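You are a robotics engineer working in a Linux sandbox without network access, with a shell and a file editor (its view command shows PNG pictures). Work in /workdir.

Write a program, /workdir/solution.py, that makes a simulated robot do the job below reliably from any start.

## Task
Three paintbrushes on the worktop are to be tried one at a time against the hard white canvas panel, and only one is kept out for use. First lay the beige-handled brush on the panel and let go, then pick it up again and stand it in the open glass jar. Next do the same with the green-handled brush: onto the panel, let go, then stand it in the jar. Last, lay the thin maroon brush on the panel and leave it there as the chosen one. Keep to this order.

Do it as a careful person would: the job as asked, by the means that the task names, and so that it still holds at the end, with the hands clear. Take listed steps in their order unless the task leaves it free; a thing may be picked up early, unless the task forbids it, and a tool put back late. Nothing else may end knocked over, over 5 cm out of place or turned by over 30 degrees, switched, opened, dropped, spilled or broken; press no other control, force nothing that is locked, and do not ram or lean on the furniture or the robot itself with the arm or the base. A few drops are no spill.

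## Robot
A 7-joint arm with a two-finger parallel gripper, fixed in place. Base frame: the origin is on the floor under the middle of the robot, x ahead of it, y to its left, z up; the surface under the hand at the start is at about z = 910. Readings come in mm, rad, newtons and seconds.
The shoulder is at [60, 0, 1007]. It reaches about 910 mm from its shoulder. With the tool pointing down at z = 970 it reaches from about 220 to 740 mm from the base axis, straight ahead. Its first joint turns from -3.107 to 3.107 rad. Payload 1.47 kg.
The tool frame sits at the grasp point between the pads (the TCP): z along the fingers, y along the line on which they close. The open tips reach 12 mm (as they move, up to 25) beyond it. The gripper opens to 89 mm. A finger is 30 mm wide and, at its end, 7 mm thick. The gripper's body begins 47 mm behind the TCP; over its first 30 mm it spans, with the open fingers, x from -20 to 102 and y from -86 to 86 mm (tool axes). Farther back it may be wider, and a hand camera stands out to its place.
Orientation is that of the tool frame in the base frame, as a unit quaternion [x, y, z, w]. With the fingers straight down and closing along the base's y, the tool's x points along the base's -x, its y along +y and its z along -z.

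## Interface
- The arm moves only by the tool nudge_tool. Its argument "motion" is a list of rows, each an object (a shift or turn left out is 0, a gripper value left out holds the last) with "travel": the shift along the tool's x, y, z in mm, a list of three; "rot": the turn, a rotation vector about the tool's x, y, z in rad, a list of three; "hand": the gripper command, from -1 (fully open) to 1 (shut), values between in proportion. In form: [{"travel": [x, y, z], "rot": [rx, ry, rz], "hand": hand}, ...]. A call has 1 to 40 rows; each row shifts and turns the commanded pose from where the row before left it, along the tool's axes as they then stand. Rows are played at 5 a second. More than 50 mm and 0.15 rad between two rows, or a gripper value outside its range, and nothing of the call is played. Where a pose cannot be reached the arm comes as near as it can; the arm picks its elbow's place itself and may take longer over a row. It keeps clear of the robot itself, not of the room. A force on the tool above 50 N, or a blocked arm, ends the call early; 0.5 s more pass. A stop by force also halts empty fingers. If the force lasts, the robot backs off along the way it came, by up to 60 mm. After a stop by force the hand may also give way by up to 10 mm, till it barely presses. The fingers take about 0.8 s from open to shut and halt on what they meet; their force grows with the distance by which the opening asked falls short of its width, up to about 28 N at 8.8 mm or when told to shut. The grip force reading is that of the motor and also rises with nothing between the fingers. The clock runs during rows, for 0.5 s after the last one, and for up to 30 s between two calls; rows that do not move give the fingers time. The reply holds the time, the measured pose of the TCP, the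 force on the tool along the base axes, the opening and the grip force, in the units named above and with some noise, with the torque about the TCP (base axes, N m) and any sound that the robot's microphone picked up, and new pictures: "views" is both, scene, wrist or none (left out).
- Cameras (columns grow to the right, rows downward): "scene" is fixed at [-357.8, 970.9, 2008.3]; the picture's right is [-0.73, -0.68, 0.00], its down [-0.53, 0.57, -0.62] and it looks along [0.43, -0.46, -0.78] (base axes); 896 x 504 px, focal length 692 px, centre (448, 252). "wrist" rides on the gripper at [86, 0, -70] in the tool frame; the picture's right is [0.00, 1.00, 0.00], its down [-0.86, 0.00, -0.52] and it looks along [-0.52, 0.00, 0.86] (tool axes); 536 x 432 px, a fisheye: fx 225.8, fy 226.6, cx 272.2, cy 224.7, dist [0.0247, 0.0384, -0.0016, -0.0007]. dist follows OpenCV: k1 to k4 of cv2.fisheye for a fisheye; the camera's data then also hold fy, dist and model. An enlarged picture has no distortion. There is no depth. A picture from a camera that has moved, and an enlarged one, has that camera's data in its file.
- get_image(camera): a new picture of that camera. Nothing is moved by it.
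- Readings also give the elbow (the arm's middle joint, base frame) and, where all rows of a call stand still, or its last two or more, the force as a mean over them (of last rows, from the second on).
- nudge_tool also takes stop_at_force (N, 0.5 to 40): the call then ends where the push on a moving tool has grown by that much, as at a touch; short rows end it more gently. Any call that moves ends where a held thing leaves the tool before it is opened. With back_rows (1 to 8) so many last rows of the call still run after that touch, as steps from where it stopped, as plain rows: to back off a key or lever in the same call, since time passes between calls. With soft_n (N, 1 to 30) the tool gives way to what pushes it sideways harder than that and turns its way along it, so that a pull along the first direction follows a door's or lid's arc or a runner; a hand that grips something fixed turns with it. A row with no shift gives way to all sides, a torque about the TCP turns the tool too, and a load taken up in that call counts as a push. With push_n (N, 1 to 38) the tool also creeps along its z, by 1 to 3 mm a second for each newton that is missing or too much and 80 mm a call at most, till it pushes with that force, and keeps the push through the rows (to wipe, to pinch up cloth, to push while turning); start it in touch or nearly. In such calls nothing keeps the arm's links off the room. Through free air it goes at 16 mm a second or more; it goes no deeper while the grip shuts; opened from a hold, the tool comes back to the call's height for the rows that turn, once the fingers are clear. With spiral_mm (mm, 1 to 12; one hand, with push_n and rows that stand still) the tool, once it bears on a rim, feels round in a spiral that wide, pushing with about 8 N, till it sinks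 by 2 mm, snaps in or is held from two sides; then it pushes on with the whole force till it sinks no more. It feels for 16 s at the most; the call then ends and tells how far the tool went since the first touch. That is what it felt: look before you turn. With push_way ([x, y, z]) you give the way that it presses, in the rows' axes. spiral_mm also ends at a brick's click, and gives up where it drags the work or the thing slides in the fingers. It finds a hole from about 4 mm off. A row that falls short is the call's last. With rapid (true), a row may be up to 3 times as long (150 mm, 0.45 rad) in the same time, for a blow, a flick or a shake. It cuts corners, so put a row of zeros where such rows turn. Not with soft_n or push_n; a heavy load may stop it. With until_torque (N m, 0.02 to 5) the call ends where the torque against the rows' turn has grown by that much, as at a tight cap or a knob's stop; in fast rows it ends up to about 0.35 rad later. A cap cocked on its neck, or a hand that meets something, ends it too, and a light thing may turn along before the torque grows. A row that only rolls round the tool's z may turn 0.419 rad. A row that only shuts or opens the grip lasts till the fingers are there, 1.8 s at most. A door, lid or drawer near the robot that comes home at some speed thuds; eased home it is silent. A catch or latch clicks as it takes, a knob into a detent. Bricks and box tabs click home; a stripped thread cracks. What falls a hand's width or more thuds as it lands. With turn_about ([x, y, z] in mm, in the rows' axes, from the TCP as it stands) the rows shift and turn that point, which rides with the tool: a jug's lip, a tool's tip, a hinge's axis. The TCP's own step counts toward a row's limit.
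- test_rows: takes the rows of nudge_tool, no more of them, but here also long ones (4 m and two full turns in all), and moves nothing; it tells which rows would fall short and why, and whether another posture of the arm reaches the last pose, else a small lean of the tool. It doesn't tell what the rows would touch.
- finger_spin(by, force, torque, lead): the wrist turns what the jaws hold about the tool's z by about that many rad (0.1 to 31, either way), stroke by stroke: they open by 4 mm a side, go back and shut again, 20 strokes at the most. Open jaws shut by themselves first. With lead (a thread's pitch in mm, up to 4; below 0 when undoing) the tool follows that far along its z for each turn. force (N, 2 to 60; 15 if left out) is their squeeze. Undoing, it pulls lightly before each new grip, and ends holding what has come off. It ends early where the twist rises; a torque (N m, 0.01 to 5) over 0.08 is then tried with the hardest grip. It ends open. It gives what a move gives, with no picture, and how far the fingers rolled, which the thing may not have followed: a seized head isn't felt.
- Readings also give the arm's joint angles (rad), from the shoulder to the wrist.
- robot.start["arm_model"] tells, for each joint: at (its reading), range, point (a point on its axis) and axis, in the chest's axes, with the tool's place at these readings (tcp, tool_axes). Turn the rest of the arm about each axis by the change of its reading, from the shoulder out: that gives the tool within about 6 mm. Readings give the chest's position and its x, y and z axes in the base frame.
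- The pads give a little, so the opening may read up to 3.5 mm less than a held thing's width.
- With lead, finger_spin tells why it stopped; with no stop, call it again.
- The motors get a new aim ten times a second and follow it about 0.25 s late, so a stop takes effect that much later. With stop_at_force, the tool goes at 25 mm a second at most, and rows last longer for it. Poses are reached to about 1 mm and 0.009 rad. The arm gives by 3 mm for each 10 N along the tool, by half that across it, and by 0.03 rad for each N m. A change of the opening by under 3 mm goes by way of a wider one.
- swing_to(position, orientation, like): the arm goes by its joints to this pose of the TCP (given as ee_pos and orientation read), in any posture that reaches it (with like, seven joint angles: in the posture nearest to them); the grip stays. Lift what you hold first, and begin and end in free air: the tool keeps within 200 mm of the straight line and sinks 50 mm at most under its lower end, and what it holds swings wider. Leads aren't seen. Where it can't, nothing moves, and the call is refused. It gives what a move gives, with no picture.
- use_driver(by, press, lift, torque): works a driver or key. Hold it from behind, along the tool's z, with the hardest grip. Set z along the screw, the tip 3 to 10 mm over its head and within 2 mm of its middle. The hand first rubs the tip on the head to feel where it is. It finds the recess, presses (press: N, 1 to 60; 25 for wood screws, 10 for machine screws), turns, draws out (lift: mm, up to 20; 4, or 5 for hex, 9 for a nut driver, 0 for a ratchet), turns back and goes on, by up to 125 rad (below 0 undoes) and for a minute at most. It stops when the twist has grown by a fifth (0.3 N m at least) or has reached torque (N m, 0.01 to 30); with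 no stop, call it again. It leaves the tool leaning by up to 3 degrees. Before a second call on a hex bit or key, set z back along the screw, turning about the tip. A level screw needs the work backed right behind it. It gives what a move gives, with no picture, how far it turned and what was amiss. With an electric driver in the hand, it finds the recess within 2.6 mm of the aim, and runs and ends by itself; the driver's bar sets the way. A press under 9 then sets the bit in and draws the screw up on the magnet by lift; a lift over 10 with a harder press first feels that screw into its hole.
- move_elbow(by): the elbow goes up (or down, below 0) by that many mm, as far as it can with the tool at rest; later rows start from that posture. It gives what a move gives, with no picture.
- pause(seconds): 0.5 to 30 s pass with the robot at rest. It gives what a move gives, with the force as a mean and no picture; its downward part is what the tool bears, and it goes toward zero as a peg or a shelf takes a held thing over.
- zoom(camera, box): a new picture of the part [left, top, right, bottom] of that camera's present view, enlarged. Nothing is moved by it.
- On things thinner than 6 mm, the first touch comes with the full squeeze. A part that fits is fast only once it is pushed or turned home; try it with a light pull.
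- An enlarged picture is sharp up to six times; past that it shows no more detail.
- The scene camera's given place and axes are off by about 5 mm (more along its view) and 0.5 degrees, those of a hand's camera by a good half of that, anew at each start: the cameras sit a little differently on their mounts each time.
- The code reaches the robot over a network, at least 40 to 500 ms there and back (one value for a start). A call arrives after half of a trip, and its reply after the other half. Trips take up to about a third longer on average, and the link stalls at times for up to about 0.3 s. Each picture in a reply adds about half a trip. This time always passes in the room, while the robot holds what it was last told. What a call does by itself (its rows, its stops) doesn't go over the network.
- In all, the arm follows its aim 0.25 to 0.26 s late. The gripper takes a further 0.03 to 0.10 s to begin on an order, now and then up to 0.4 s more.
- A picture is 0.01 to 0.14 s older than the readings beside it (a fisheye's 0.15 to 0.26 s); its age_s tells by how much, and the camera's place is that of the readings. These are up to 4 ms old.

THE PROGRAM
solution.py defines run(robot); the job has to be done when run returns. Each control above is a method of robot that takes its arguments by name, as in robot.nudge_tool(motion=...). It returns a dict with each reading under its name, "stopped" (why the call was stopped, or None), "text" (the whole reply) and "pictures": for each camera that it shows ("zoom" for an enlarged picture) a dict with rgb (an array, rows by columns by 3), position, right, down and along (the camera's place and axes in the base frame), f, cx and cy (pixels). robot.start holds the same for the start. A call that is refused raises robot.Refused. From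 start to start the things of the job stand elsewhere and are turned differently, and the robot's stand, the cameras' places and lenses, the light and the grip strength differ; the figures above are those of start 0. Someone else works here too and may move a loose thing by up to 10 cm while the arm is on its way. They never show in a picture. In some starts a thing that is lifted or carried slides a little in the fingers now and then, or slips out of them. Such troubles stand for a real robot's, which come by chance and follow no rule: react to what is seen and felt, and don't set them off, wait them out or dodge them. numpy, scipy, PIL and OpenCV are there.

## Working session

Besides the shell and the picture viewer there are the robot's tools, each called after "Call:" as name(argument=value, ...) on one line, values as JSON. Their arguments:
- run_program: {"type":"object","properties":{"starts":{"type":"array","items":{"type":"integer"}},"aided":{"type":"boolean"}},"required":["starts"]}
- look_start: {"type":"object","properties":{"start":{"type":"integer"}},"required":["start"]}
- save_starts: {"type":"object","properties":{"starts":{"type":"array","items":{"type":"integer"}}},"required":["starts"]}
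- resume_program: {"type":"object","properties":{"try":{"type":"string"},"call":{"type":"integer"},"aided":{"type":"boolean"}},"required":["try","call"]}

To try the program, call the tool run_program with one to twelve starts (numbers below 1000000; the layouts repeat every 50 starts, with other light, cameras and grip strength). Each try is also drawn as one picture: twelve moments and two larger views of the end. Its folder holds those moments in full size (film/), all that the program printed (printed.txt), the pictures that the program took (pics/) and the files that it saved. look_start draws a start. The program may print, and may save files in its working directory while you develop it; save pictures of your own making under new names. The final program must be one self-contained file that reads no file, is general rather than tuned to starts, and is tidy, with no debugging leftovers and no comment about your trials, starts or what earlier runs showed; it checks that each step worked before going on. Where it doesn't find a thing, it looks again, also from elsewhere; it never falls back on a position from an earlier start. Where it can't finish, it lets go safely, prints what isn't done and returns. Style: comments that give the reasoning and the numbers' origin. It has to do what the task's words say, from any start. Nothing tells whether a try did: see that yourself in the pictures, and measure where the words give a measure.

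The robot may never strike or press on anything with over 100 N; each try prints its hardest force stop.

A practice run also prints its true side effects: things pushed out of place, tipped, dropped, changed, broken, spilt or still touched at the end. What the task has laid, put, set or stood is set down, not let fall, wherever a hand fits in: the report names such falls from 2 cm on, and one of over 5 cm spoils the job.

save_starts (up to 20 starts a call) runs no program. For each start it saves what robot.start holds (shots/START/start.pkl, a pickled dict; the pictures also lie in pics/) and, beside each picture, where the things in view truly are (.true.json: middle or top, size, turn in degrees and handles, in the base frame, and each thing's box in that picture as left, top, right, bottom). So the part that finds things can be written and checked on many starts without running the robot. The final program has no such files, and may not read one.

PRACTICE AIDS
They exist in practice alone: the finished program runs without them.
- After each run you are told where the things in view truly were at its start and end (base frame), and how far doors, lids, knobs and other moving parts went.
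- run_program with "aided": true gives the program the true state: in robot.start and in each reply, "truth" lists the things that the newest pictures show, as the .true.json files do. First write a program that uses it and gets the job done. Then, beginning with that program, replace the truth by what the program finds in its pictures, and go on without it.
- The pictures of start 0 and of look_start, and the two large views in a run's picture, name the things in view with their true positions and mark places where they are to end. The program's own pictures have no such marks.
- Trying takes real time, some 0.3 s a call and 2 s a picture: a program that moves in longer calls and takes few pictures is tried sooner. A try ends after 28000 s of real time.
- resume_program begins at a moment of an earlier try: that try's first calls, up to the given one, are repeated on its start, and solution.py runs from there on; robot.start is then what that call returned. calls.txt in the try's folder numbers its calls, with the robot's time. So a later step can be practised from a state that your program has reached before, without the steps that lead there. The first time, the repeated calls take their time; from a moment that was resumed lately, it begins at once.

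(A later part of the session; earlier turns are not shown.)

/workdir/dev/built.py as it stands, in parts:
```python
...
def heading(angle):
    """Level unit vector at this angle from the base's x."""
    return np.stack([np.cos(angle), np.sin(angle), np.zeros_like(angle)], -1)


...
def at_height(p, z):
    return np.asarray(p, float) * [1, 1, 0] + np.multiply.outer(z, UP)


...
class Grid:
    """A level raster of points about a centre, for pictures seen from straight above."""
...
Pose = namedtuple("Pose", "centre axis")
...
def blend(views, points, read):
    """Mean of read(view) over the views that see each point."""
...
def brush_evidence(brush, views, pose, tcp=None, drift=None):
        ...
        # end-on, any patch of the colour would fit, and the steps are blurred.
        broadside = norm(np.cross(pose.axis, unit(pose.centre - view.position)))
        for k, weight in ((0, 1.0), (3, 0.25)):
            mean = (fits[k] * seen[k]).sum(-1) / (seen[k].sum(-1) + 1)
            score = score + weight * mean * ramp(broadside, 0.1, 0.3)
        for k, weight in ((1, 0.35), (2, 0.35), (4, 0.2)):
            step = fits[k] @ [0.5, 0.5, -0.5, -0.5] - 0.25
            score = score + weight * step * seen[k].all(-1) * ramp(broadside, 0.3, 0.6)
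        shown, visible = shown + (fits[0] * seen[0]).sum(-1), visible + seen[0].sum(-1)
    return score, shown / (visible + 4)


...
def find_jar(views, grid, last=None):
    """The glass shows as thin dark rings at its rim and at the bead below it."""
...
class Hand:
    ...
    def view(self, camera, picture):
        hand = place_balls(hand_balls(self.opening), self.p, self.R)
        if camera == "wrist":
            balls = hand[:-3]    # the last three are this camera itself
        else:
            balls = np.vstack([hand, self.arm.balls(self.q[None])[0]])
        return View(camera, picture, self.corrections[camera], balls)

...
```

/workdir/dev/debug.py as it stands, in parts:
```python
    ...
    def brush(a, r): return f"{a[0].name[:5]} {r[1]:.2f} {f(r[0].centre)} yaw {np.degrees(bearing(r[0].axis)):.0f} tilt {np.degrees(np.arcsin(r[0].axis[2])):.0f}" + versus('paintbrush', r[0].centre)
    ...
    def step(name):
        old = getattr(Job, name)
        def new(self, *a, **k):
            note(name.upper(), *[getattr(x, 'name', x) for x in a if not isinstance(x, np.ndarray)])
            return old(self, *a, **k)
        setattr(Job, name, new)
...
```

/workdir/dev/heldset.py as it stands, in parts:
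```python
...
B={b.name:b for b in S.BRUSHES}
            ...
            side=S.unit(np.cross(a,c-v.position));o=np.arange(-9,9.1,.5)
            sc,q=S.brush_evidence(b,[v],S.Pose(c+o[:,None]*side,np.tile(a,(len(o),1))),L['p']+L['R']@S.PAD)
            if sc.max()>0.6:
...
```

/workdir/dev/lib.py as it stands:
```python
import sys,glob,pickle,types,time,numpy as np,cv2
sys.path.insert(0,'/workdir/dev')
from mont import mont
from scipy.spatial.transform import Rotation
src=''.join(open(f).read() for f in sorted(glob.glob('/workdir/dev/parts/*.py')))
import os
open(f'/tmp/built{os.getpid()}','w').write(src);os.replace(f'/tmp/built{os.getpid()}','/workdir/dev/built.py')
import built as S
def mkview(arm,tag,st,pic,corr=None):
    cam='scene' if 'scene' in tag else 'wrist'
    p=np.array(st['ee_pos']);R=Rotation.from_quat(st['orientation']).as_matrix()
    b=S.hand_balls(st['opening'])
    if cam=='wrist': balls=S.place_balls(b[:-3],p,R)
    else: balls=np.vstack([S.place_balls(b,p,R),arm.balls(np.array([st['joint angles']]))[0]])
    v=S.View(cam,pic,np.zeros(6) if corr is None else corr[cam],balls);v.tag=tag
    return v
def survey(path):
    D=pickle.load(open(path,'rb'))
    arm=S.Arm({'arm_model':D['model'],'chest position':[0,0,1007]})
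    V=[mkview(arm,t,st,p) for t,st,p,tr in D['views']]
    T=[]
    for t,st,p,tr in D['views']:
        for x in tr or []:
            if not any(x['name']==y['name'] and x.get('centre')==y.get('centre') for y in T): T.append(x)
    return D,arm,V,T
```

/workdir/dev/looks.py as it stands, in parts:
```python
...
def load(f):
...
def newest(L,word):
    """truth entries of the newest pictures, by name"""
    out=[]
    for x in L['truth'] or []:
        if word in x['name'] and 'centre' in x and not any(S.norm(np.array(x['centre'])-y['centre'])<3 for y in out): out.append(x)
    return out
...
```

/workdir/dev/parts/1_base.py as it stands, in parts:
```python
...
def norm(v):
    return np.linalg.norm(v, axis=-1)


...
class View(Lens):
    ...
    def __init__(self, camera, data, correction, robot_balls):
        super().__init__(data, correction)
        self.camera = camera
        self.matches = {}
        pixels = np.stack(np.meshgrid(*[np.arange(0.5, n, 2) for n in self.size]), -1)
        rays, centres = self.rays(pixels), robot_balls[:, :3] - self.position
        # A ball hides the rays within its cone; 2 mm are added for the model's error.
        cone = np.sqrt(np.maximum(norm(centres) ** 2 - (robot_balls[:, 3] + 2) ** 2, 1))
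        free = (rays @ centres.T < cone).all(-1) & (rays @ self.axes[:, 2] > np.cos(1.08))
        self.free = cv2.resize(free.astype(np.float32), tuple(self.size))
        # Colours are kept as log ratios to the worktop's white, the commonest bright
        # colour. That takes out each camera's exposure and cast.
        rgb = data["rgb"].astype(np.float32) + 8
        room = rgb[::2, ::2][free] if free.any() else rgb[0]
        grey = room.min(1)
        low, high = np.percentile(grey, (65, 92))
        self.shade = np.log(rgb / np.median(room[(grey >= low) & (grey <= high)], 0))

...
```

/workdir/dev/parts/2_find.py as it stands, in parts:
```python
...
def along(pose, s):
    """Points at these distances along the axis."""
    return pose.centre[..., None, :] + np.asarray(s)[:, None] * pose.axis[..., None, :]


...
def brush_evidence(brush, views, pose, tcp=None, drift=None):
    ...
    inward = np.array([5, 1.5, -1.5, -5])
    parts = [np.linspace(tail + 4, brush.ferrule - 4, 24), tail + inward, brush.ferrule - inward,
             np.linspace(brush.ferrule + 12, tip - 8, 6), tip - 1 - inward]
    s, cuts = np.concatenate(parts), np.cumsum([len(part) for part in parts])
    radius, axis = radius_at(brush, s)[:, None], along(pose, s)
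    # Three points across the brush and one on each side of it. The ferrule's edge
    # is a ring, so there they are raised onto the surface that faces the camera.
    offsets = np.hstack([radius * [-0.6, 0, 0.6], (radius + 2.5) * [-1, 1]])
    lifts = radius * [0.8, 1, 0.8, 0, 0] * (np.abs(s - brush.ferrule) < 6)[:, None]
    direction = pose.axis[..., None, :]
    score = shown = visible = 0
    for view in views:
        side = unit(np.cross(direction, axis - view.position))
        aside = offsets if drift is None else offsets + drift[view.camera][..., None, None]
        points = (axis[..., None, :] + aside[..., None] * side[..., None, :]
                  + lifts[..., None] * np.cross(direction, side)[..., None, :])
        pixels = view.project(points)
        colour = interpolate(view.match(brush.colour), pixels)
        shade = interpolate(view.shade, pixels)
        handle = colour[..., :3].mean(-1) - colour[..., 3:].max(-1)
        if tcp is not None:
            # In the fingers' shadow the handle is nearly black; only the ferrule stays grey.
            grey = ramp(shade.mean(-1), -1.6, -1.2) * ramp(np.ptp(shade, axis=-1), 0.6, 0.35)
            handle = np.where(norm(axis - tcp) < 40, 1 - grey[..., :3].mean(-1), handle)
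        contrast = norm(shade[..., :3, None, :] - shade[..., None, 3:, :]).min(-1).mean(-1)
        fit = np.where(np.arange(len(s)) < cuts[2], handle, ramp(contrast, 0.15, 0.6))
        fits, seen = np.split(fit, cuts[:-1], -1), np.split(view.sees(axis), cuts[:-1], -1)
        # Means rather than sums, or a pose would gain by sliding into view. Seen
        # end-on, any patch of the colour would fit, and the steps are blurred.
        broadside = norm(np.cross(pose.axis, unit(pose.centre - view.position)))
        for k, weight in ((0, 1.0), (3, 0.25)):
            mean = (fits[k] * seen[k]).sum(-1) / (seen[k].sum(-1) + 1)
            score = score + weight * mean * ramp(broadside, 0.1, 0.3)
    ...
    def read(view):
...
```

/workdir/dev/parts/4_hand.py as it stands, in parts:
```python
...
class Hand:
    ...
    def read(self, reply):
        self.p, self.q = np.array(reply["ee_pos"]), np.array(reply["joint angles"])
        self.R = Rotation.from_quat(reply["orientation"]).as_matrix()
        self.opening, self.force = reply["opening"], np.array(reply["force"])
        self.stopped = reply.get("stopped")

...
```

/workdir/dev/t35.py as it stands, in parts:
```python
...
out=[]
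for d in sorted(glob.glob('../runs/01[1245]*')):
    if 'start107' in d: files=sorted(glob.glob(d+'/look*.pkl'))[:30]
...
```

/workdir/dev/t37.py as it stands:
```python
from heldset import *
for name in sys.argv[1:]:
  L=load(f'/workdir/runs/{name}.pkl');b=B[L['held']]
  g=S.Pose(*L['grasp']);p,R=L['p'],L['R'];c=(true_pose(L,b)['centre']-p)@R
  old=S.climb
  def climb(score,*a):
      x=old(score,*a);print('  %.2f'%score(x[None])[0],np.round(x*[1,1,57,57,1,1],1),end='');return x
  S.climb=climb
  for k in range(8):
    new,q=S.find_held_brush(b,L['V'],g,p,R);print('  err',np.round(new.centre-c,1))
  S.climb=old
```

View /workdir/dev/m.png

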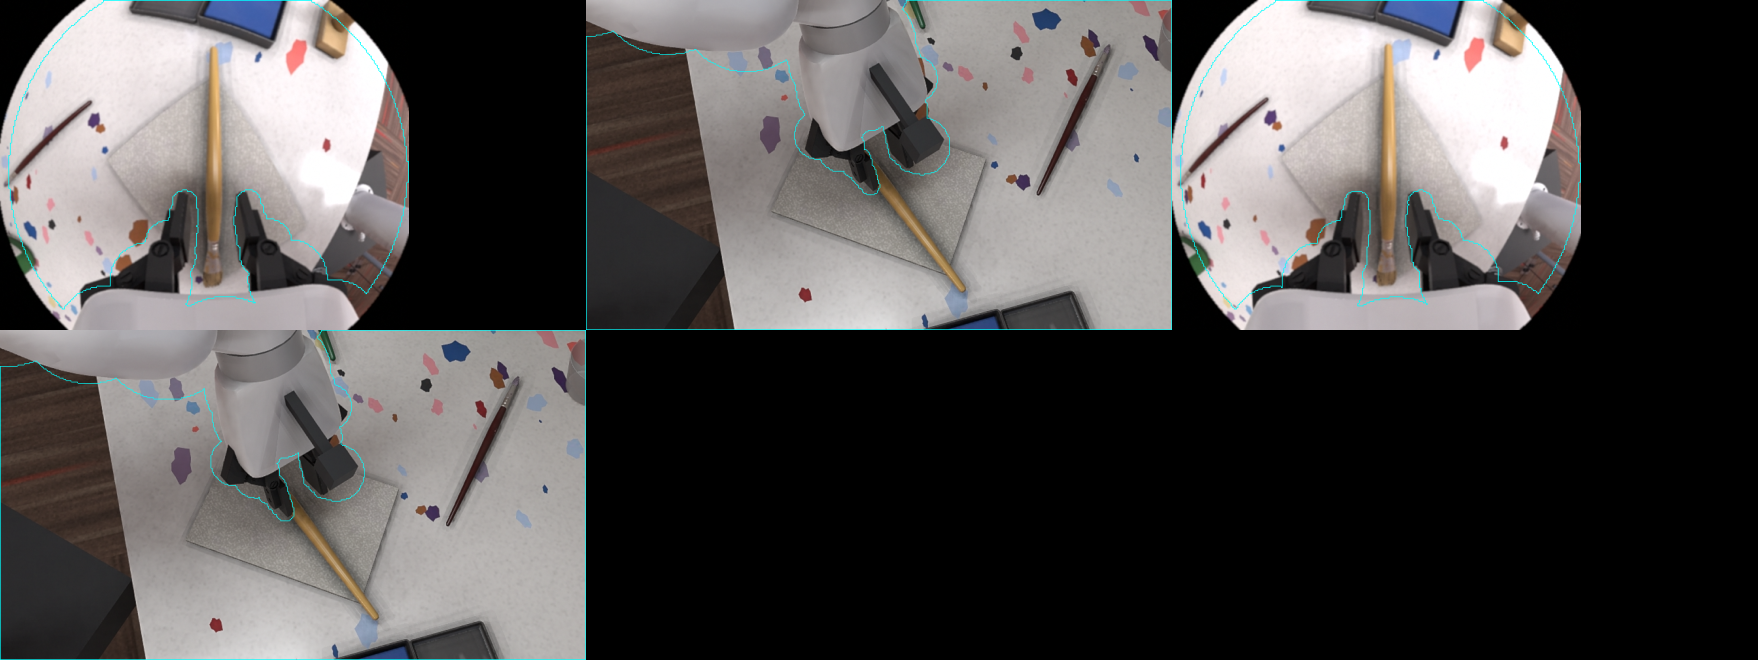

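```bash
cd /workdir/dev; export OMP_NUM_THREADS=1; grep -A1 -E "look(19|2[0-9]|3[0-9])" ../runs/016_start113/log.txt | grep -B1 "held_brush maroo" | head -2; python looks.py 016_start107/look12 016_start107/look31; cp m.png m1.png; n=$(grep -B1 -m1 "held_brush maroo" ../runs/016_start113/log.txt | grep -o "look[0-9]*"); python t32.py 016_start113/$n; python t37.py 016_start113/$n | head -4
```

```text
 357.9   look32
 357.9   held_brush maroo 0.75 station 22 (slid -21) pivot 1.1 yaw 126 tilt -1 err [12 -17 -0] yaw 128 tilt 18 TRUE-in-hand [1.1 -0.3 21.8]
Pose(centre=array([ 0.52208145,  0.        , 21.38354389]), axis=array([-0.99999274,  0.        ,  0.00381109])) Pose(centre=array([21.6783897 ,  0.31069759, 22.75003984]), axis=array([-0.99978685, -0.01434187,  0.01485148])) 0.7501156546852805 [ 1.14179031 -0.26723569 21.77257219]
wrist True [1.33, 0.8]
wrist True [1.28, 0.69]
scene False [0.51, 0.4]
scene False [1.13, 0.55]
  2.03 [ 1.3 -0.1 -0.8 -0.1  0.2  0.9]  2.34 [-21.2   1.7   0.6  -0.8  -0.8   2. ]  err [20.5  0.6  1. ]
  2.04 [ 1.3 -1.  -0.2  0.2 -0.   0.5]  2.23 [-19.6  -2.    0.7   0.1   0.5   0.5]  err [18.9  0.2 -2.8]
  2.05 [ 1.3 -0.5 -0.6  0.1  0.1  0.6]  2.44 [-21.1   1.5   0.8  -1.4  -0.8  -2.3]  err [20.5  0.8  0.7]
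  2.05 [ 1.3 -0.5 -0.5  0.   0.1  0.8]  2.41 [-21.2   1.2   1.3  -0.3  -0.4  -0.4]  err [20.5  0.4  0.3]
```

View /workdir/dev/m1.png

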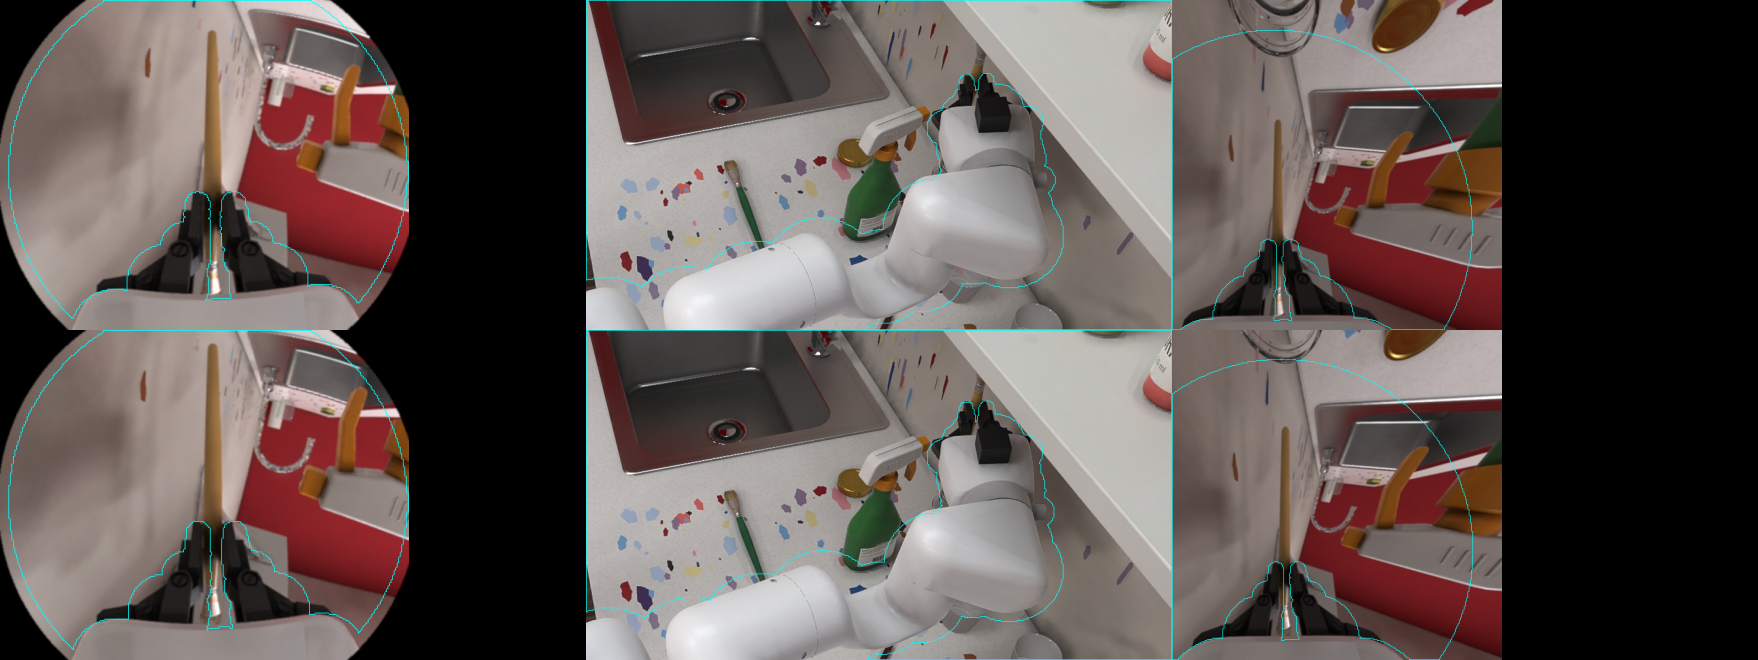

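View /workdir/dev/m.png

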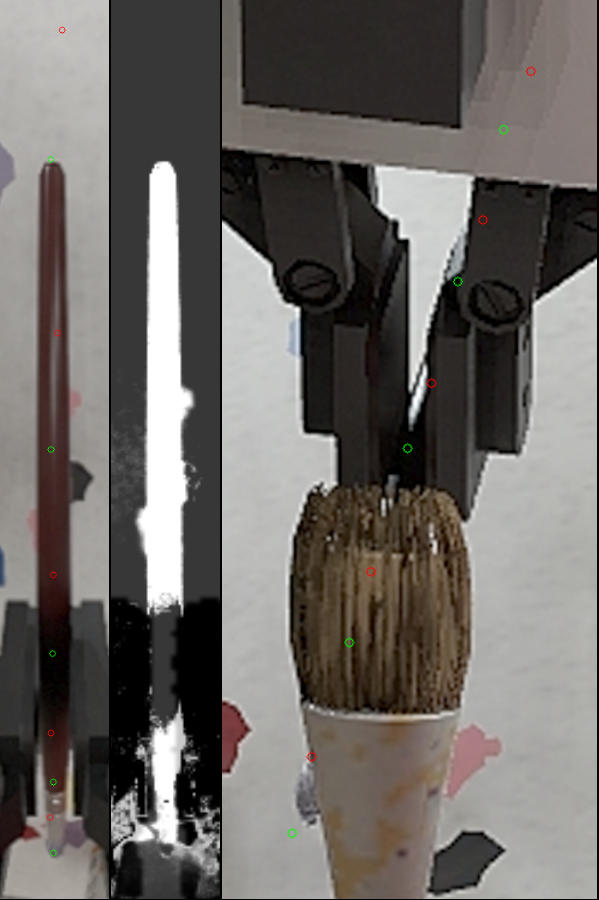

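```bash
cd /workdir/dev; cat > t41.py <<'E'
from heldset import *
import inspect
src=inspect.getsource(S.brush_evidence).replace("        shown, visible = shown +","        print(view.camera,[(np.round(f*1.,1)[::1 if len(f)<9 else 3].tolist(),int(s_.sum())) for f,s_ in zip(fits,seen)])\n        shown, visible = shown +")
ns=dict(vars(S));exec(src,ns)
L=load(f'/workdir/runs/{sys.argv[1]}.pkl');b=B[L['held']];g=S.Pose(*L['grasp']);p,R=L['p'],L['R']
for sl in (1,-21):
    c=g.centre+sl*g.axis;print(sl,ns['brush_evidence'](b,L['V'],S.Pose(p+R@c,R@g.axis),p))
E
OMP_NUM_THREADS=1 python t41.py 016_start113/look32 | sed 's/0000000[0-9]*//g; s/9999999[0-9]*/9/g'
```

```text
wrist [([1.0, 1.0, 1.0, 1.0, 1.0, 1.0, 1.0, -0.0], 24), ([1.0, 1.0, 0.0, 0.0], 4), ([1.0, 0.8999999761581421, 0.6000000238418579, 0.6000000238418579], 4), ([1.0, 0.699999988079071, 0.0, 0.4, 0.6000000238418579, 0.2], 6), ([0.1, 0.800000011920929, 0.800000011920929, 0.0], 4)]
scene [([0.0, 0.1, -0.699999988079071, -0.0, 0.699999988079071, 1.0, 1.0, -0.0], 8), ([0.0, 0.0, 0.0, 0.0], 0), ([0.0, 0.0, 0.0, -0.0], 4), ([1.0, 0.0, 0.0, 0.0, 0.0, 0.5], 6), ([0.6000000238418579, 0.0, 0.0, 0.0], 4)]
1 (np.float64(1.7697602461133934), np.float64(0.7647812101576064))
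wrist [([0.0, 0.8999999761581421, 1.0, 0.8999999761581421, 1.0, 1.0, 1.0, 1.0], 24), ([0.0, 0.0, 0.0, 0.0], 3), ([1.0, 1.0, 0.2, 0.0], 4), ([1.0, 0.699999988079071, 1.0, 0.699999988079071, 0.1, 0.8999999761581421], 6), ([0.1, 0.8999999761581421, 0.6000000238418579, 0.4], 4)]
scene [([0.0, 0.0, -0.2, -0.5, -0.1, 0.699999988079071, 1.0, 0.5], 5), ([0.0, 0.0, 0.0, 0.0], 0), ([1.0, 1.0, -0.0, -0.0], 4), ([0.699999988079071, 1.0, 0.2, 0.800000011920929, 1.0, 0.699999988079071], 6), ([0.0, 0.1, 0.2, 0.0], 4)]
-21 (np.float64(2.25574391026959), np.float64(0.7609574867017341))
```

```bash
cd /workdir/dev; python - <<'E'
def edit(p,pairs):
    s=open(p).read()
    for a,b in pairs:
        assert a in s,(p,a)
        s=s.replace(a,b)
    open(p,'w').write(s)
edit('parts/2_find.py',[
("""    lifts = radius * [0.8, 1, 0.8, 0, 0] * (np.abs(s - brush.ferrule) < 6)[:, None]
""","""    at_ferrule = np.abs(s - brush.ferrule) < 6
    lifts = radius * [0.8, 1, 0.8, 0, 0] * at_ferrule[:, None]
"""),
("""            handle = np.where(norm(axis - tcp) < 40, 1 - grey[..., :3].mean(-1), handle)
""","""            # Both sides of the ferrule go by one rule, or the change of rule would be a step.
            shaded = norm(along(pose, np.where(at_ferrule, brush.ferrule, s)) - tcp) < 40
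            handle = np.where(shaded, 1 - grey[..., :3].mean(-1), handle)
"""),
])
edit('parts/1_base.py',[
("""        free = (rays @ centres.T < cone).all(-1) & (rays @ self.axes[:, 2] > np.cos(1.08))
""","""        free = (rays @ centres.T < cone).all(-1)
        if self.fisheye:
            free &= rays @ self.axes[:, 2] > np.cos(1.08)    # its picture ends in a circle
"""),
])
edit('parts/4_hand.py',[("""self.opening, self.force = reply["opening"], np.array(reply["force"])
        self.stopped = reply.get("stopped")""","""self.opening, self.stopped = reply["opening"], reply.get("stopped")""")])
E
sed -i 's/01\[1245\]\*/01[12456]*/' t35.py; export OMP_NUM_THREADS=1; python t35.py; python t37.py 016_start113/look32 | head -3 | cut -c50-; ./bench.sh near 2; ./bench.sh slide 4
```

```text
487
3 -0.2 -0.8  0.   0.2  0.6]  err [-2.   0.3 -0.6]
4 -0.9 -0.2  0.2  0.   0.5]  err [-2.   0.3 -1.3]
4 -0.4 -0.6  0.2  0.   0.5]  err [-2.   0.3 -0.8]
near flat 294 along p50/95/max 1.0 2.9 5.4 side 1.4 4.5 8.2 n>8: 2 qmin 0.45 t 0.7
    ['016_start105/look17 g 0 -8', '011_start9/look31 m 4 8']
near up 108 along p50/95/max 1.3 2.8 3.7 side 0.7 3.0 5.9 n>8: 0 qmin 0.59 t 1.1
    []
slide flat 148 along p50/95/max 1.0 4.1 32.3 side 1.5 4.7 16.2 n>8: 5 qmin 0.46 t 0.7
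slide up 52 along p50/95/max 1.1 3.1 16.7 side 1.2 4.7 12.8 n>8: 2 qmin 0.59 t 1.0
```

```bash
cd /workdir/dev; cat > t42.py <<'E'
from looks import *
ring=S.heading(np.radians(np.arange(0,360,15)))
for d in sorted(glob.glob(sys.argv[1])):
    oj=d.split('/')[-1]+': '
    txt=open(d+'/log.txt').read()
    for f in sorted(glob.glob(d+'/look*.pkl'))[1:45]:
        tag=f[-10:-4];seg=txt.split(tag)[1].split('look')[0]
        if ' jar 0' in seg and 'lying' not in seg:
            L=load(f);x=newest(L,'glass')
            if not x: continue
            c=S.at_height(x[0]['centre'],910);u=np.cross(S.UP,L['n']);g=S.Grid(c,u,(170,170),1.5)
            P,sc=S.find_jar(L['V'],g,c);vis=S.blend(L['V'],c+103*S.UP+27*ring,lambda v:1.).mean()
            oj+='%.2f(%.0f)v%.2f '%(sc,S.norm((P-c)[:2]),vis)
    print(oj,flush=True)
E
export OMP_NUM_THREADS=1; python t42.py '../runs/01[1-6]*start*7'; python t42.py '../runs/016*11[23]';python t42.py '../runs/012*1[34]'
```

```text
011_start7: 0.27(1)v0.56 0.35(1)v0.72 0.20(3)v0.80 0.35(3)v0.80 0.34(1)v0.81 0.20(2)v0.80 
013_start17: 
015_start107: 0.24(6)v0.50 0.30(1)v0.72 0.19(3)v0.80 
016_start107: 0.21(4)v0.39 0.21(5)v0.42 0.21(2)v0.39 0.16(4)v0.28 0.21(5)v0.39 
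016_start112: 0.31(2)v0.77 0.43(2)v0.84 0.25(4)v0.84 0.37(2)v0.84 0.40(2)v0.85 0.23(3)v0.85 
016_start113: 0.43(3)v0.76 0.53(3)v0.85 0.53(3)v0.86 0.29(2)v0.85 0.46(3)v0.86 0.44(3)v0.86 0.25(2)v0.86 
012_start13: 0.45(2)v0.84 0.45(2)v0.85 0.22(7)v0.85 0.25(3)v0.83 0.23(3)v0.84 0.15(4)v0.86 
012_start14: 0.51(2)v0.86 0.51(2)v0.86 0.29(2)v0.85 0.40(2)v0.79 0.46(2)v0.86 0.17(1)v0.81 
```

```bash
cd /workdir/dev && cat build.sh && wc -l parts/*.py && cat parts/5_job.py
```

```text
#!/bin/sh
cd /workdir/dev
if [ "$1" = final ]; then cat parts/*.py > ../solution.py
elif [ "$1" = faults ]; then (cat parts/*.py debug.py; echo "KINDS, SEED = '$2', ${3:-0}"; cat faults.py) > ../solution.py
else cat parts/*.py debug.py > ../solution.py; fi
python -m py_compile ../solution.py && wc -l ../solution.py
  398 parts/1_base.py
  393 parts/2_find.py
  344 parts/3_plan.py
   77 parts/4_hand.py
  441 parts/5_job.py
 1653 total


# ----------------------------------------------------------------------------
# The job
# ----------------------------------------------------------------------------

# Least scores at which a thing counts as seen: about half of a clear sighting.
BRUSH_SEEN, PANEL_SEEN, JAR_SEEN = 0.3, 0.15, 0.18
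TOUCH = 3.0      # N; six times the noise of the force reading
REACH = 130.0    # around a thing's last place: it may have been moved by 100 mm
PATIENCE = 6     # setbacks without progress before the job is given up


def box_around(centre, half, height):
    """The corners of a box that stands on a point."""
    return centre + np.column_stack(combinations((-half, half), (-half, half), (0, height)))


def stack(*poses):
    return Pose(*map(np.array, zip(*poses)))


class Job:
    def __init__(self, robot):
        self.robot, self.hand = robot, Hand(robot)
        first = [self.hand.view(name, robot.start["pictures"][name]) for name in ("scene", "wrist")]
        self.scene = first[0]
        self.room = Room(self.hand.arm, *find_front_edge(first))
        # The part of the worktop that the arm reaches, and a little beyond its edge.
        self.worktop = Grid(self.room.place(0, 290, TOP), self.room.along, (640, 330), 1.5)
        self.calibrated = False
        self.held = self.grasp = None
        self.doubt = 0.0         # by how many rad the held brush may have pivoted unseen
        self.laid = None         # the brush last let go of on the panel
        self.tried = set()       # the brushes that were then seen to lie there
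        self.places = []         # where brushes were taken from: level spots for a brush
        self.setbacks = 0        # since the job last got further
        # A pose in free air that a straight line leads to; at first, above all things.
        self.refuge = at_height(self.hand.p, max(self.hand.p[2], TOP + 290)), self.hand.R

    # -- Getting about -------------------------------------------------------

    def balls(self):
        """The hand and what it holds, in the tool frame."""
        balls = hand_balls(self.hand.opening)
        if not self.held:
            return balls
        brush = brush_balls(self.held, self.grasp)
        brush[:, 3] += self.doubt * norm(brush[:, :3] - PAD)
        return np.vstack([balls, brush])

    def take_best(self, ways, cost=None):
        """Swing to the start of the cheapest way that can be got to, and return its index."""
        if cost is None:
            cost = ways.cost + effort(self.hand.q, ways.q)
        # After a setback some chance is mixed in, so that the same way isn't tried again.
        cost = cost + RANDOM.uniform(0, 0.5 * self.setbacks, len(cost))
        for k in np.argsort(cost)[:min(np.isfinite(cost).sum(), 8)]:
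            route = self.room.route(self.hand.q, ways.q[k], self.balls(), self.held)
            if route is None:
                continue
            self.refuge = None
            try:
                for q in route:
                    self.hand.swing(q)
                    self.check_grip()
                    if self.hand.stopped:
                        raise Setback(f"the arm was stopped on its way ({self.hand.stopped})")
            except self.robot.Refused:
                continue
            self.hand.settle()
            self.refuge = self.hand.p, self.hand.R
            return k
        raise Setback("no free way for the arm")

    def glide(self, p, R=None):
        """A move through free air."""
        stopped = self.hand.glide(p, R)
        self.check_grip()
        if stopped or norm(self.hand.p - p) > 6:
            raise Setback(f"the hand fell short of its aim ({self.hand.stopped})")

    def feel(self, p, R, way, early):
        """Creep along `way` to a pose; a touch has to come at most `early` mm before it."""
        # 3 mm rows while far off; the 1 mm rows keep a touch under 10 N despite the lag.
        touched = (self.hand.glide(p - 9 * way, R, step=3.0, touch=TOUCH)
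                   or self.hand.glide(p + 14 * way, R, step=1.0, touch=TOUCH))
        self.check_grip()
        short = (p - self.hand.p) @ way
        if not touched or short > early:
            raise Setback(f"a touch came {short:.0f} mm early" if touched else "no surface is felt")

    def check_grip(self):
        # Even the thin handle keeps the fingers 4 mm apart.
        if self.held and self.hand.opening < 2.5:
            name, self.held = self.held.name, None
            raise Setback(f"the {name} has slipped out of the fingers")

    # -- Looking -------------------------------------------------------------

    def view_from(self, aside, depth):
        """Go to where the hand's camera looks down on this part of the worktop."""
        room, p = self.room, self.room.place(aside, depth, TOP + 285)
        out = (p - room.arm.shoulder) * (1, 1, 0)
        p = p - max(norm(out) - 640, 0) * unit(out)    # short of a stretched arm
        # Turned outward as the arm is, and tilted to make up for the camera's slant.
        R = (Rotation.from_euler("z", bearing(room.inward) + aside / 900)
             * Rotation.from_euler("x", np.pi) * Rotation.from_euler("y", 0.42)).as_matrix()
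        self.take_best(room.ways(None, p[None, None], R[None, None], np.zeros(1)))

    def survey(self, offset):
        """Pictures of the whole worktop, taken along a zigzag."""
        hand, room, views = self.hand, self.room, []
        stations = [(-360, 130), (-216, 250), (-72, 110), (72, 270), (216, 110), (360, 230)]
        if hand.p @ room.along > 0:
            stations.reverse()
        missed = 0
        for k, (aside, depth) in enumerate(stations):
            try:
                self.view_from(aside + offset, depth - offset)
            except Setback:
                # Four viewpoints still show all of it; with fewer, splashes pass for things.
                missed += 1
                if missed > 2:
                    raise
                continue
            if hand.opening < 80:
                hand.set_opening(FULL_OPENING)    # out of the camera's way
            views += [hand.picture("wrist"), hand.enlarged("wrist", (134, 50, 410, 326))]
            # The scene camera gets each part of the worktop while the arm is off it.
            part = room.place(stations[(k + 3) % 6][0], 300, TOP)
            views += hand.close_up(self.scene, box_around(part, 200, 220))
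        if not self.calibrated:
            sharp = [view for view in views if not view.fisheye]
            hand.corrections, self.calibrated = calibrate(sharp, self.worktop), True
            for view in views + [self.scene]:
                view.correct(hand.corrections[view.camera])
        return views

    def look(self, centre, height=0):
        """New pictures of a place from both cameras."""
        wide = self.hand.picture("wrist")
        views = [wide, *self.hand.close_up(self.scene, box_around(centre, 170, height))]
        if height:    # the jar's thin rim needs the hand's camera enlarged too
            views += self.hand.close_up(wide, box_around(centre + 80 * UP, 70, 80))
        return views

    def near(self, centre, half):
        return Grid(centre, self.room.along, (half + REACH,) * 2, 1.5)

    def take_stock(self):
        """Find all things; where one isn't seen, look again from other places."""
        room, grid = self.room, self.worktop
        for offset in (0, 50, -40):
            views = self.survey(offset)
            panel, panel_score = find_panel(views, grid, room.panel)
            jar, jar_score = find_jar(views, grid, room.jar)
            seen, brushes = {"panel": panel_score > PANEL_SEEN, "jar": jar_score > JAR_SEEN}, {}
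            for brush in BRUSHES:
                brushes[brush], score = max(find_lying_brush(brush, views, grid, panel),
                                            find_standing_brush(brush, views, jar),
                                            key=lambda found: found[1])
                seen[brush.name] = score > BRUSH_SEEN
            if all(seen.values()):
                room.panel, room.jar, room.brushes = panel, jar, brushes
                room.bystanders = find_bystanders(views, grid, jar)
                return
        raise Lost("can't find the " + " and the ".join(name for name in seen if not seen[name]))

    def see_panel(self, views):
        """Update the panel's place, and return how far its corners have moved."""
        old = self.room.panel
        panel, score = find_panel(views, self.near(old.centre, 100), old)
        if score < PANEL_SEEN:
            raise Setback("the panel isn't in sight")
        # The panel looks the same turned end for end; this keeps the diagonals' numbers.
        self.room.panel = panel._replace(axis=panel.axis * np.copysign(1, panel.axis @ old.axis))
        return norm(panel.centre - old.centre) + 109 * norm(self.room.panel.axis - old.axis)

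    def see_jar(self, views):
        """Update the jar and what stands in it, and return how far it has moved."""
        room, old = self.room, self.room.jar
        jar, score = find_jar(views, self.near(old, 40), old)
        if score < JAR_SEEN:
            raise Setback("the jar isn't in sight")
        room.jar = jar
        for brush, pose in room.brushes.items():
            if stands(pose):
                new, score = find_standing_brush(brush, views, jar)
                carried = pose._replace(centre=pose.centre + jar - old)
                room.brushes[brush] = new if score > BRUSH_SEEN else carried
        return norm(jar - old)

    def see_lying(self, brush, views):
        """Update a lying brush's place, and return how far its ends have moved."""
        room, old = self.room, self.room.brushes[brush]
        pose, score = find_lying_brush(brush, views, self.near(old.centre, 100), room.panel, old)
        if score < BRUSH_SEEN:
            raise Setback(f"the {brush.name} isn't in sight")
        room.brushes[brush] = pose
        return shift_between(brush, old, pose)

    def see_standing(self, brush, views):
        self.room.brushes[brush], score = find_standing_brush(brush, views, self.room.jar)
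        if score < BRUSH_SEEN:
            raise Setback(f"the {brush.name} isn't seen in the jar")

    def see_held(self, views):
        """Update the grasp, and return how far the brush's ends have moved in the hand."""
        self.check_grip()
        old = self.grasp
        grasp, score = find_held_brush(self.held, views, old, self.hand.p, self.hand.R)
        if score < BRUSH_SEEN:
            raise Setback(f"the {self.held.name} isn't seen in the fingers")
        self.grasp = grasp
        return shift_between(self.held, old, grasp)

    # -- Taking and placing --------------------------------------------------

    def pick(self, brush, options, onward):
        """Take a lying brush by the grasp that best suits the ways onward()."""
        hand, room = self.hand, self.room
        hand.set_opening(SPREAD)
        for _ in range(4):
            ways = room.ways_down(brush, options, room.brushes[brush])
            best = self.take_best(ways, best_chain(hand.q, ways, onward()))
            grasp = pick_from(options, ways.choice[best])
            # Look from above and again just short of it; plan anew if it has been moved.
            for height in (25, 15):
                if self.see_lying(brush, self.look(room.brushes[brush].centre)) > 25:
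                    break
                self.glide(*room.tool_over(grasp, room.brushes[brush], height))
            else:
                break
            self.glide(*self.refuge)
        else:
            raise Setback(f"the {brush.name} doesn't stay in place")
        self.feel(*room.tool_over(grasp, room.brushes[brush], 0), -UP, 10)
        # The tips advance 0.3 mm as they shut, so a level hand backs off a little. A
        # rolled one presses instead, and sinks as its lower finger comes in and up.
        self.glide(hand.p + (0.6 - 25 * abs(hand.R[2, 1])) * UP)
        hand.set_opening(0)
        # The opening may read up to 3.5 mm less than the handle is thick.
        if abs(hand.opening - 2 * radius_at(brush, station(grasp))) > 4.5:
            raise Setback(f"the fingers didn't close on the {brush.name}")
        pose = room.brushes.pop(brush)
        self.places.append(pose)
        self.laid = None
        self.held, self.doubt, flat = brush, 0.0, hand.R * (1, 0, 1)    # the pads centre it
        self.grasp = Pose((pose.centre - hand.p) @ flat, unit(pose.axis @ flat))
        self.glide(*self.refuge)
        self.see_held(self.look(pose.centre + HOVER * UP))

    def release(self, pose):
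        self.room.brushes[self.held], self.held = pose, None
        self.hand.set_opening(SPREAD)

    def lay(self, pose, early):
        """Lower the held brush to a lying pose till it bears, let go, and go back up."""
        self.feel(*self.room.tool_over(self.grasp, pose, 0), -UP, early)
        self.release(pose)
        self.glide(*self.refuge)

    def put_aside(self):
        """Lay the held brush back where a brush has lain before."""
        places = stack(*self.places)
        ways, which = self.room.ways_to_lay(self.held, stack(self.grasp), places)
        place = pick_from(places, which[self.take_best(ways)])
        with contextlib.suppress(Setback):    # if it can't be seen, the touch has to do
            self.see_held(self.look(place.centre + HOVER * UP))
        self.check_grip()
        if self.held:
            self.lay(place, 30)

    # -- The steps -----------------------------------------------------------

    def try_on_panel(self, brush):
        """Lay a brush on the panel, let go, and look where it lies."""
        room = self.room
        then = np.zeros(4) if brush == MAROON_BRUSH else room.costs_to_jar(brush)

        def onward(options):
            ways, diagonals = room.ways_to_lay(brush, options, panel_pose(brush, room.panel))
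            return ways._replace(cost=ways.cost + then[diagonals]), diagonals

        options = grasps(brush, *LAY_GRASPS)
        self.pick(brush, options, lambda: onward(options)[0])
        for _ in range(4):
            ways, diagonals = onward(stack(self.grasp))
            diagonal = diagonals[self.take_best(ways)]
            for height in (25, 15):
                views = self.look(room.panel.centre)
                if max(self.see_held(views), self.see_panel(views)) > 25:
                    break
                pose = pick_from(panel_pose(brush, room.panel), diagonal)
                self.glide(*room.tool_over(self.grasp, pose, height))
            else:
                break
            self.glide(*self.refuge)
        else:
            raise Setback("the panel doesn't stay in place")
        self.lay(pose, 15)
        self.laid = brush
        views = self.look(room.panel.centre)
        self.see_panel(views)
        self.see_lying(brush, views)
        if not room.on_panel(brush):
            raise Setback(f"the {brush.name} doesn't lie well on the panel")

    def stand_in_jar(self, brush):
        """Stand a brush in the jar, let go, and see that it stands there."""
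        hand, room = self.hand, self.room
        hindrance, options = room.hindrance(brush), grasps(brush, *JAR_GRASPS)

        def onward():
            return room.ways_to_stand(brush, options, hindrance)[0]

        down, into = room.ways_down(brush, options, room.brushes[brush]), onward()
        if len(into.cost) and np.isinf(best_chain(None, down, into)).all():
            # Laying it on the panel again will turn it a better way.
            self.tried.discard(brush)
            self.laid = None
            raise Setback(f"the {brush.name} can't be taken for the jar as it lies")
        self.pick(brush, options, onward)
        for _ in range(4):
            ways, entries = room.ways_to_stand(brush, stack(self.grasp), hindrance)
            entry = pick_from(entries, self.take_best(ways))
            for height in (JAR_STROKE - 15, JAR_STROKE - 30):
                views = self.look(room.jar, 330)
                if max(self.see_held(views), self.see_jar(views)) > 20:
                    break
                self.glide(*tool_pose(self.grasp, *jar_pose(brush, room.jar, entry, height)))
            else:
                break
            self.glide(*self.refuge)
        else:
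            raise Setback("the jar doesn't stay in place")
        pose, side = jar_pose(brush, room.jar, entry, 0)
        self.feel(*tool_pose(self.grasp, pose, side), -pose.axis, 25)
        self.check_in_jar(self.look(room.jar, 240))
        self.release(pose)
        self.refuge = hand.p - WITHDRAWAL * hand.R[:, 2], hand.R
        self.glide(*self.refuge)
        self.see_standing(brush, self.look(room.jar, 240))

    def check_in_jar(self, views):
        """Before letting go: the jar hasn't gone elsewhere and the handle is in its mouth."""
        hand, room = self.hand, self.room
        jar, score = find_jar(views, self.near(room.jar, 40), room.jar)
        pose = Pose(hand.p + hand.R @ self.grasp.centre, hand.R @ self.grasp.axis)
        if off_middle(jar if score > JAR_SEEN else room.jar, pose) > JAR_MOUTH + 5:
            raise Setback(f"the {self.held.name} has missed the jar")

    def check_all(self):
        """Take the hand clear and see that everything is still as it was left."""
        room = self.room
        self.view_from(np.clip((room.jar + room.panel.centre) @ room.along / 2, -250, 250), 110)
        views = self.look(room.jar, 240)
        for brush in BRUSHES[:2]:
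            self.see_standing(brush, views)
        views = self.look(room.panel.centre)
        self.see_panel(views)
        self.see_lying(MAROON_BRUSH, views)
        if not room.on_panel(MAROON_BRUSH):
            raise Setback("the maroon brush is no longer on the panel")

    def steps_left(self):
        """What is still to do, in the task's order, going by what was last seen."""
        room, steps = self.room, []
        if self.laid and room.on_panel(self.laid):
            self.tried.add(self.laid)
        for brush in BRUSHES:
            chosen = brush == MAROON_BRUSH
            if brush not in self.tried or chosen and not room.on_panel(brush):
                steps.append((self.try_on_panel, brush, "laid on the panel"))
            if not chosen and not (brush in room.brushes and stands(room.brushes[brush])):
                steps.append((self.stand_in_jar, brush, "stood in the jar"))
        return steps

    # -- Setbacks ------------------------------------------------------------

    def back_out(self):
        self.doubt = 0.3
        if not self.held and self.hand.opening < SPREAD - 3:
            self.hand.set_opening(SPREAD)
        if self.refuge is not None:
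            self.hand.glide(*self.refuge)
        self.check_grip()

    def recover(self):
        """Get into free air with an empty hand and find all things anew."""
        self.back_out()
        if self.held:
            self.put_aside()
        self.take_stock()

    def give_up(self):
        """Leave the hand empty and clear."""
        for _ in range(3):
            try:
                self.back_out()
                if self.held:
                    self.put_aside()
                return self.view_from(0, 110)
            except (Setback, self.robot.Refused):
                self.setbacks += 1
        if self.held:
            # With no way to a known spot, it is set down on whatever is below.
            start = self.hand.p
            self.hand.glide(at_height(start, TOP), step=8.0, touch=TOUCH)
            self.hand.set_opening(SPREAD)
            self.hand.glide(start)

    def run(self):
        fresh, fewest = False, np.inf
        while self.setbacks < PATIENCE:
            try:
                if not fresh:
                    self.recover()
                    fresh = True
                steps = self.steps_left()
                if len(steps) < fewest:
                    fewest, self.setbacks = len(steps), 0
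                if not steps:
                    self.check_all()
                    print("Done: two brushes stand in the jar, the maroon one lies on the panel.")
                    return
                step, brush, _ = steps[0]
                step(brush)
            except (Setback, self.robot.Refused) as reason:
                print("Setback:", reason)
                self.setbacks, fresh = self.setbacks + 1, False
                if isinstance(reason, Lost):
                    break
        self.give_up()
        left = [f"the {brush.name} is still to be {aim}" for _, brush, aim in self.steps_left()]
        print("Not done:", "; ".join(left) or "the result couldn't be confirmed")


def run(robot):
    Job(robot).run()
```

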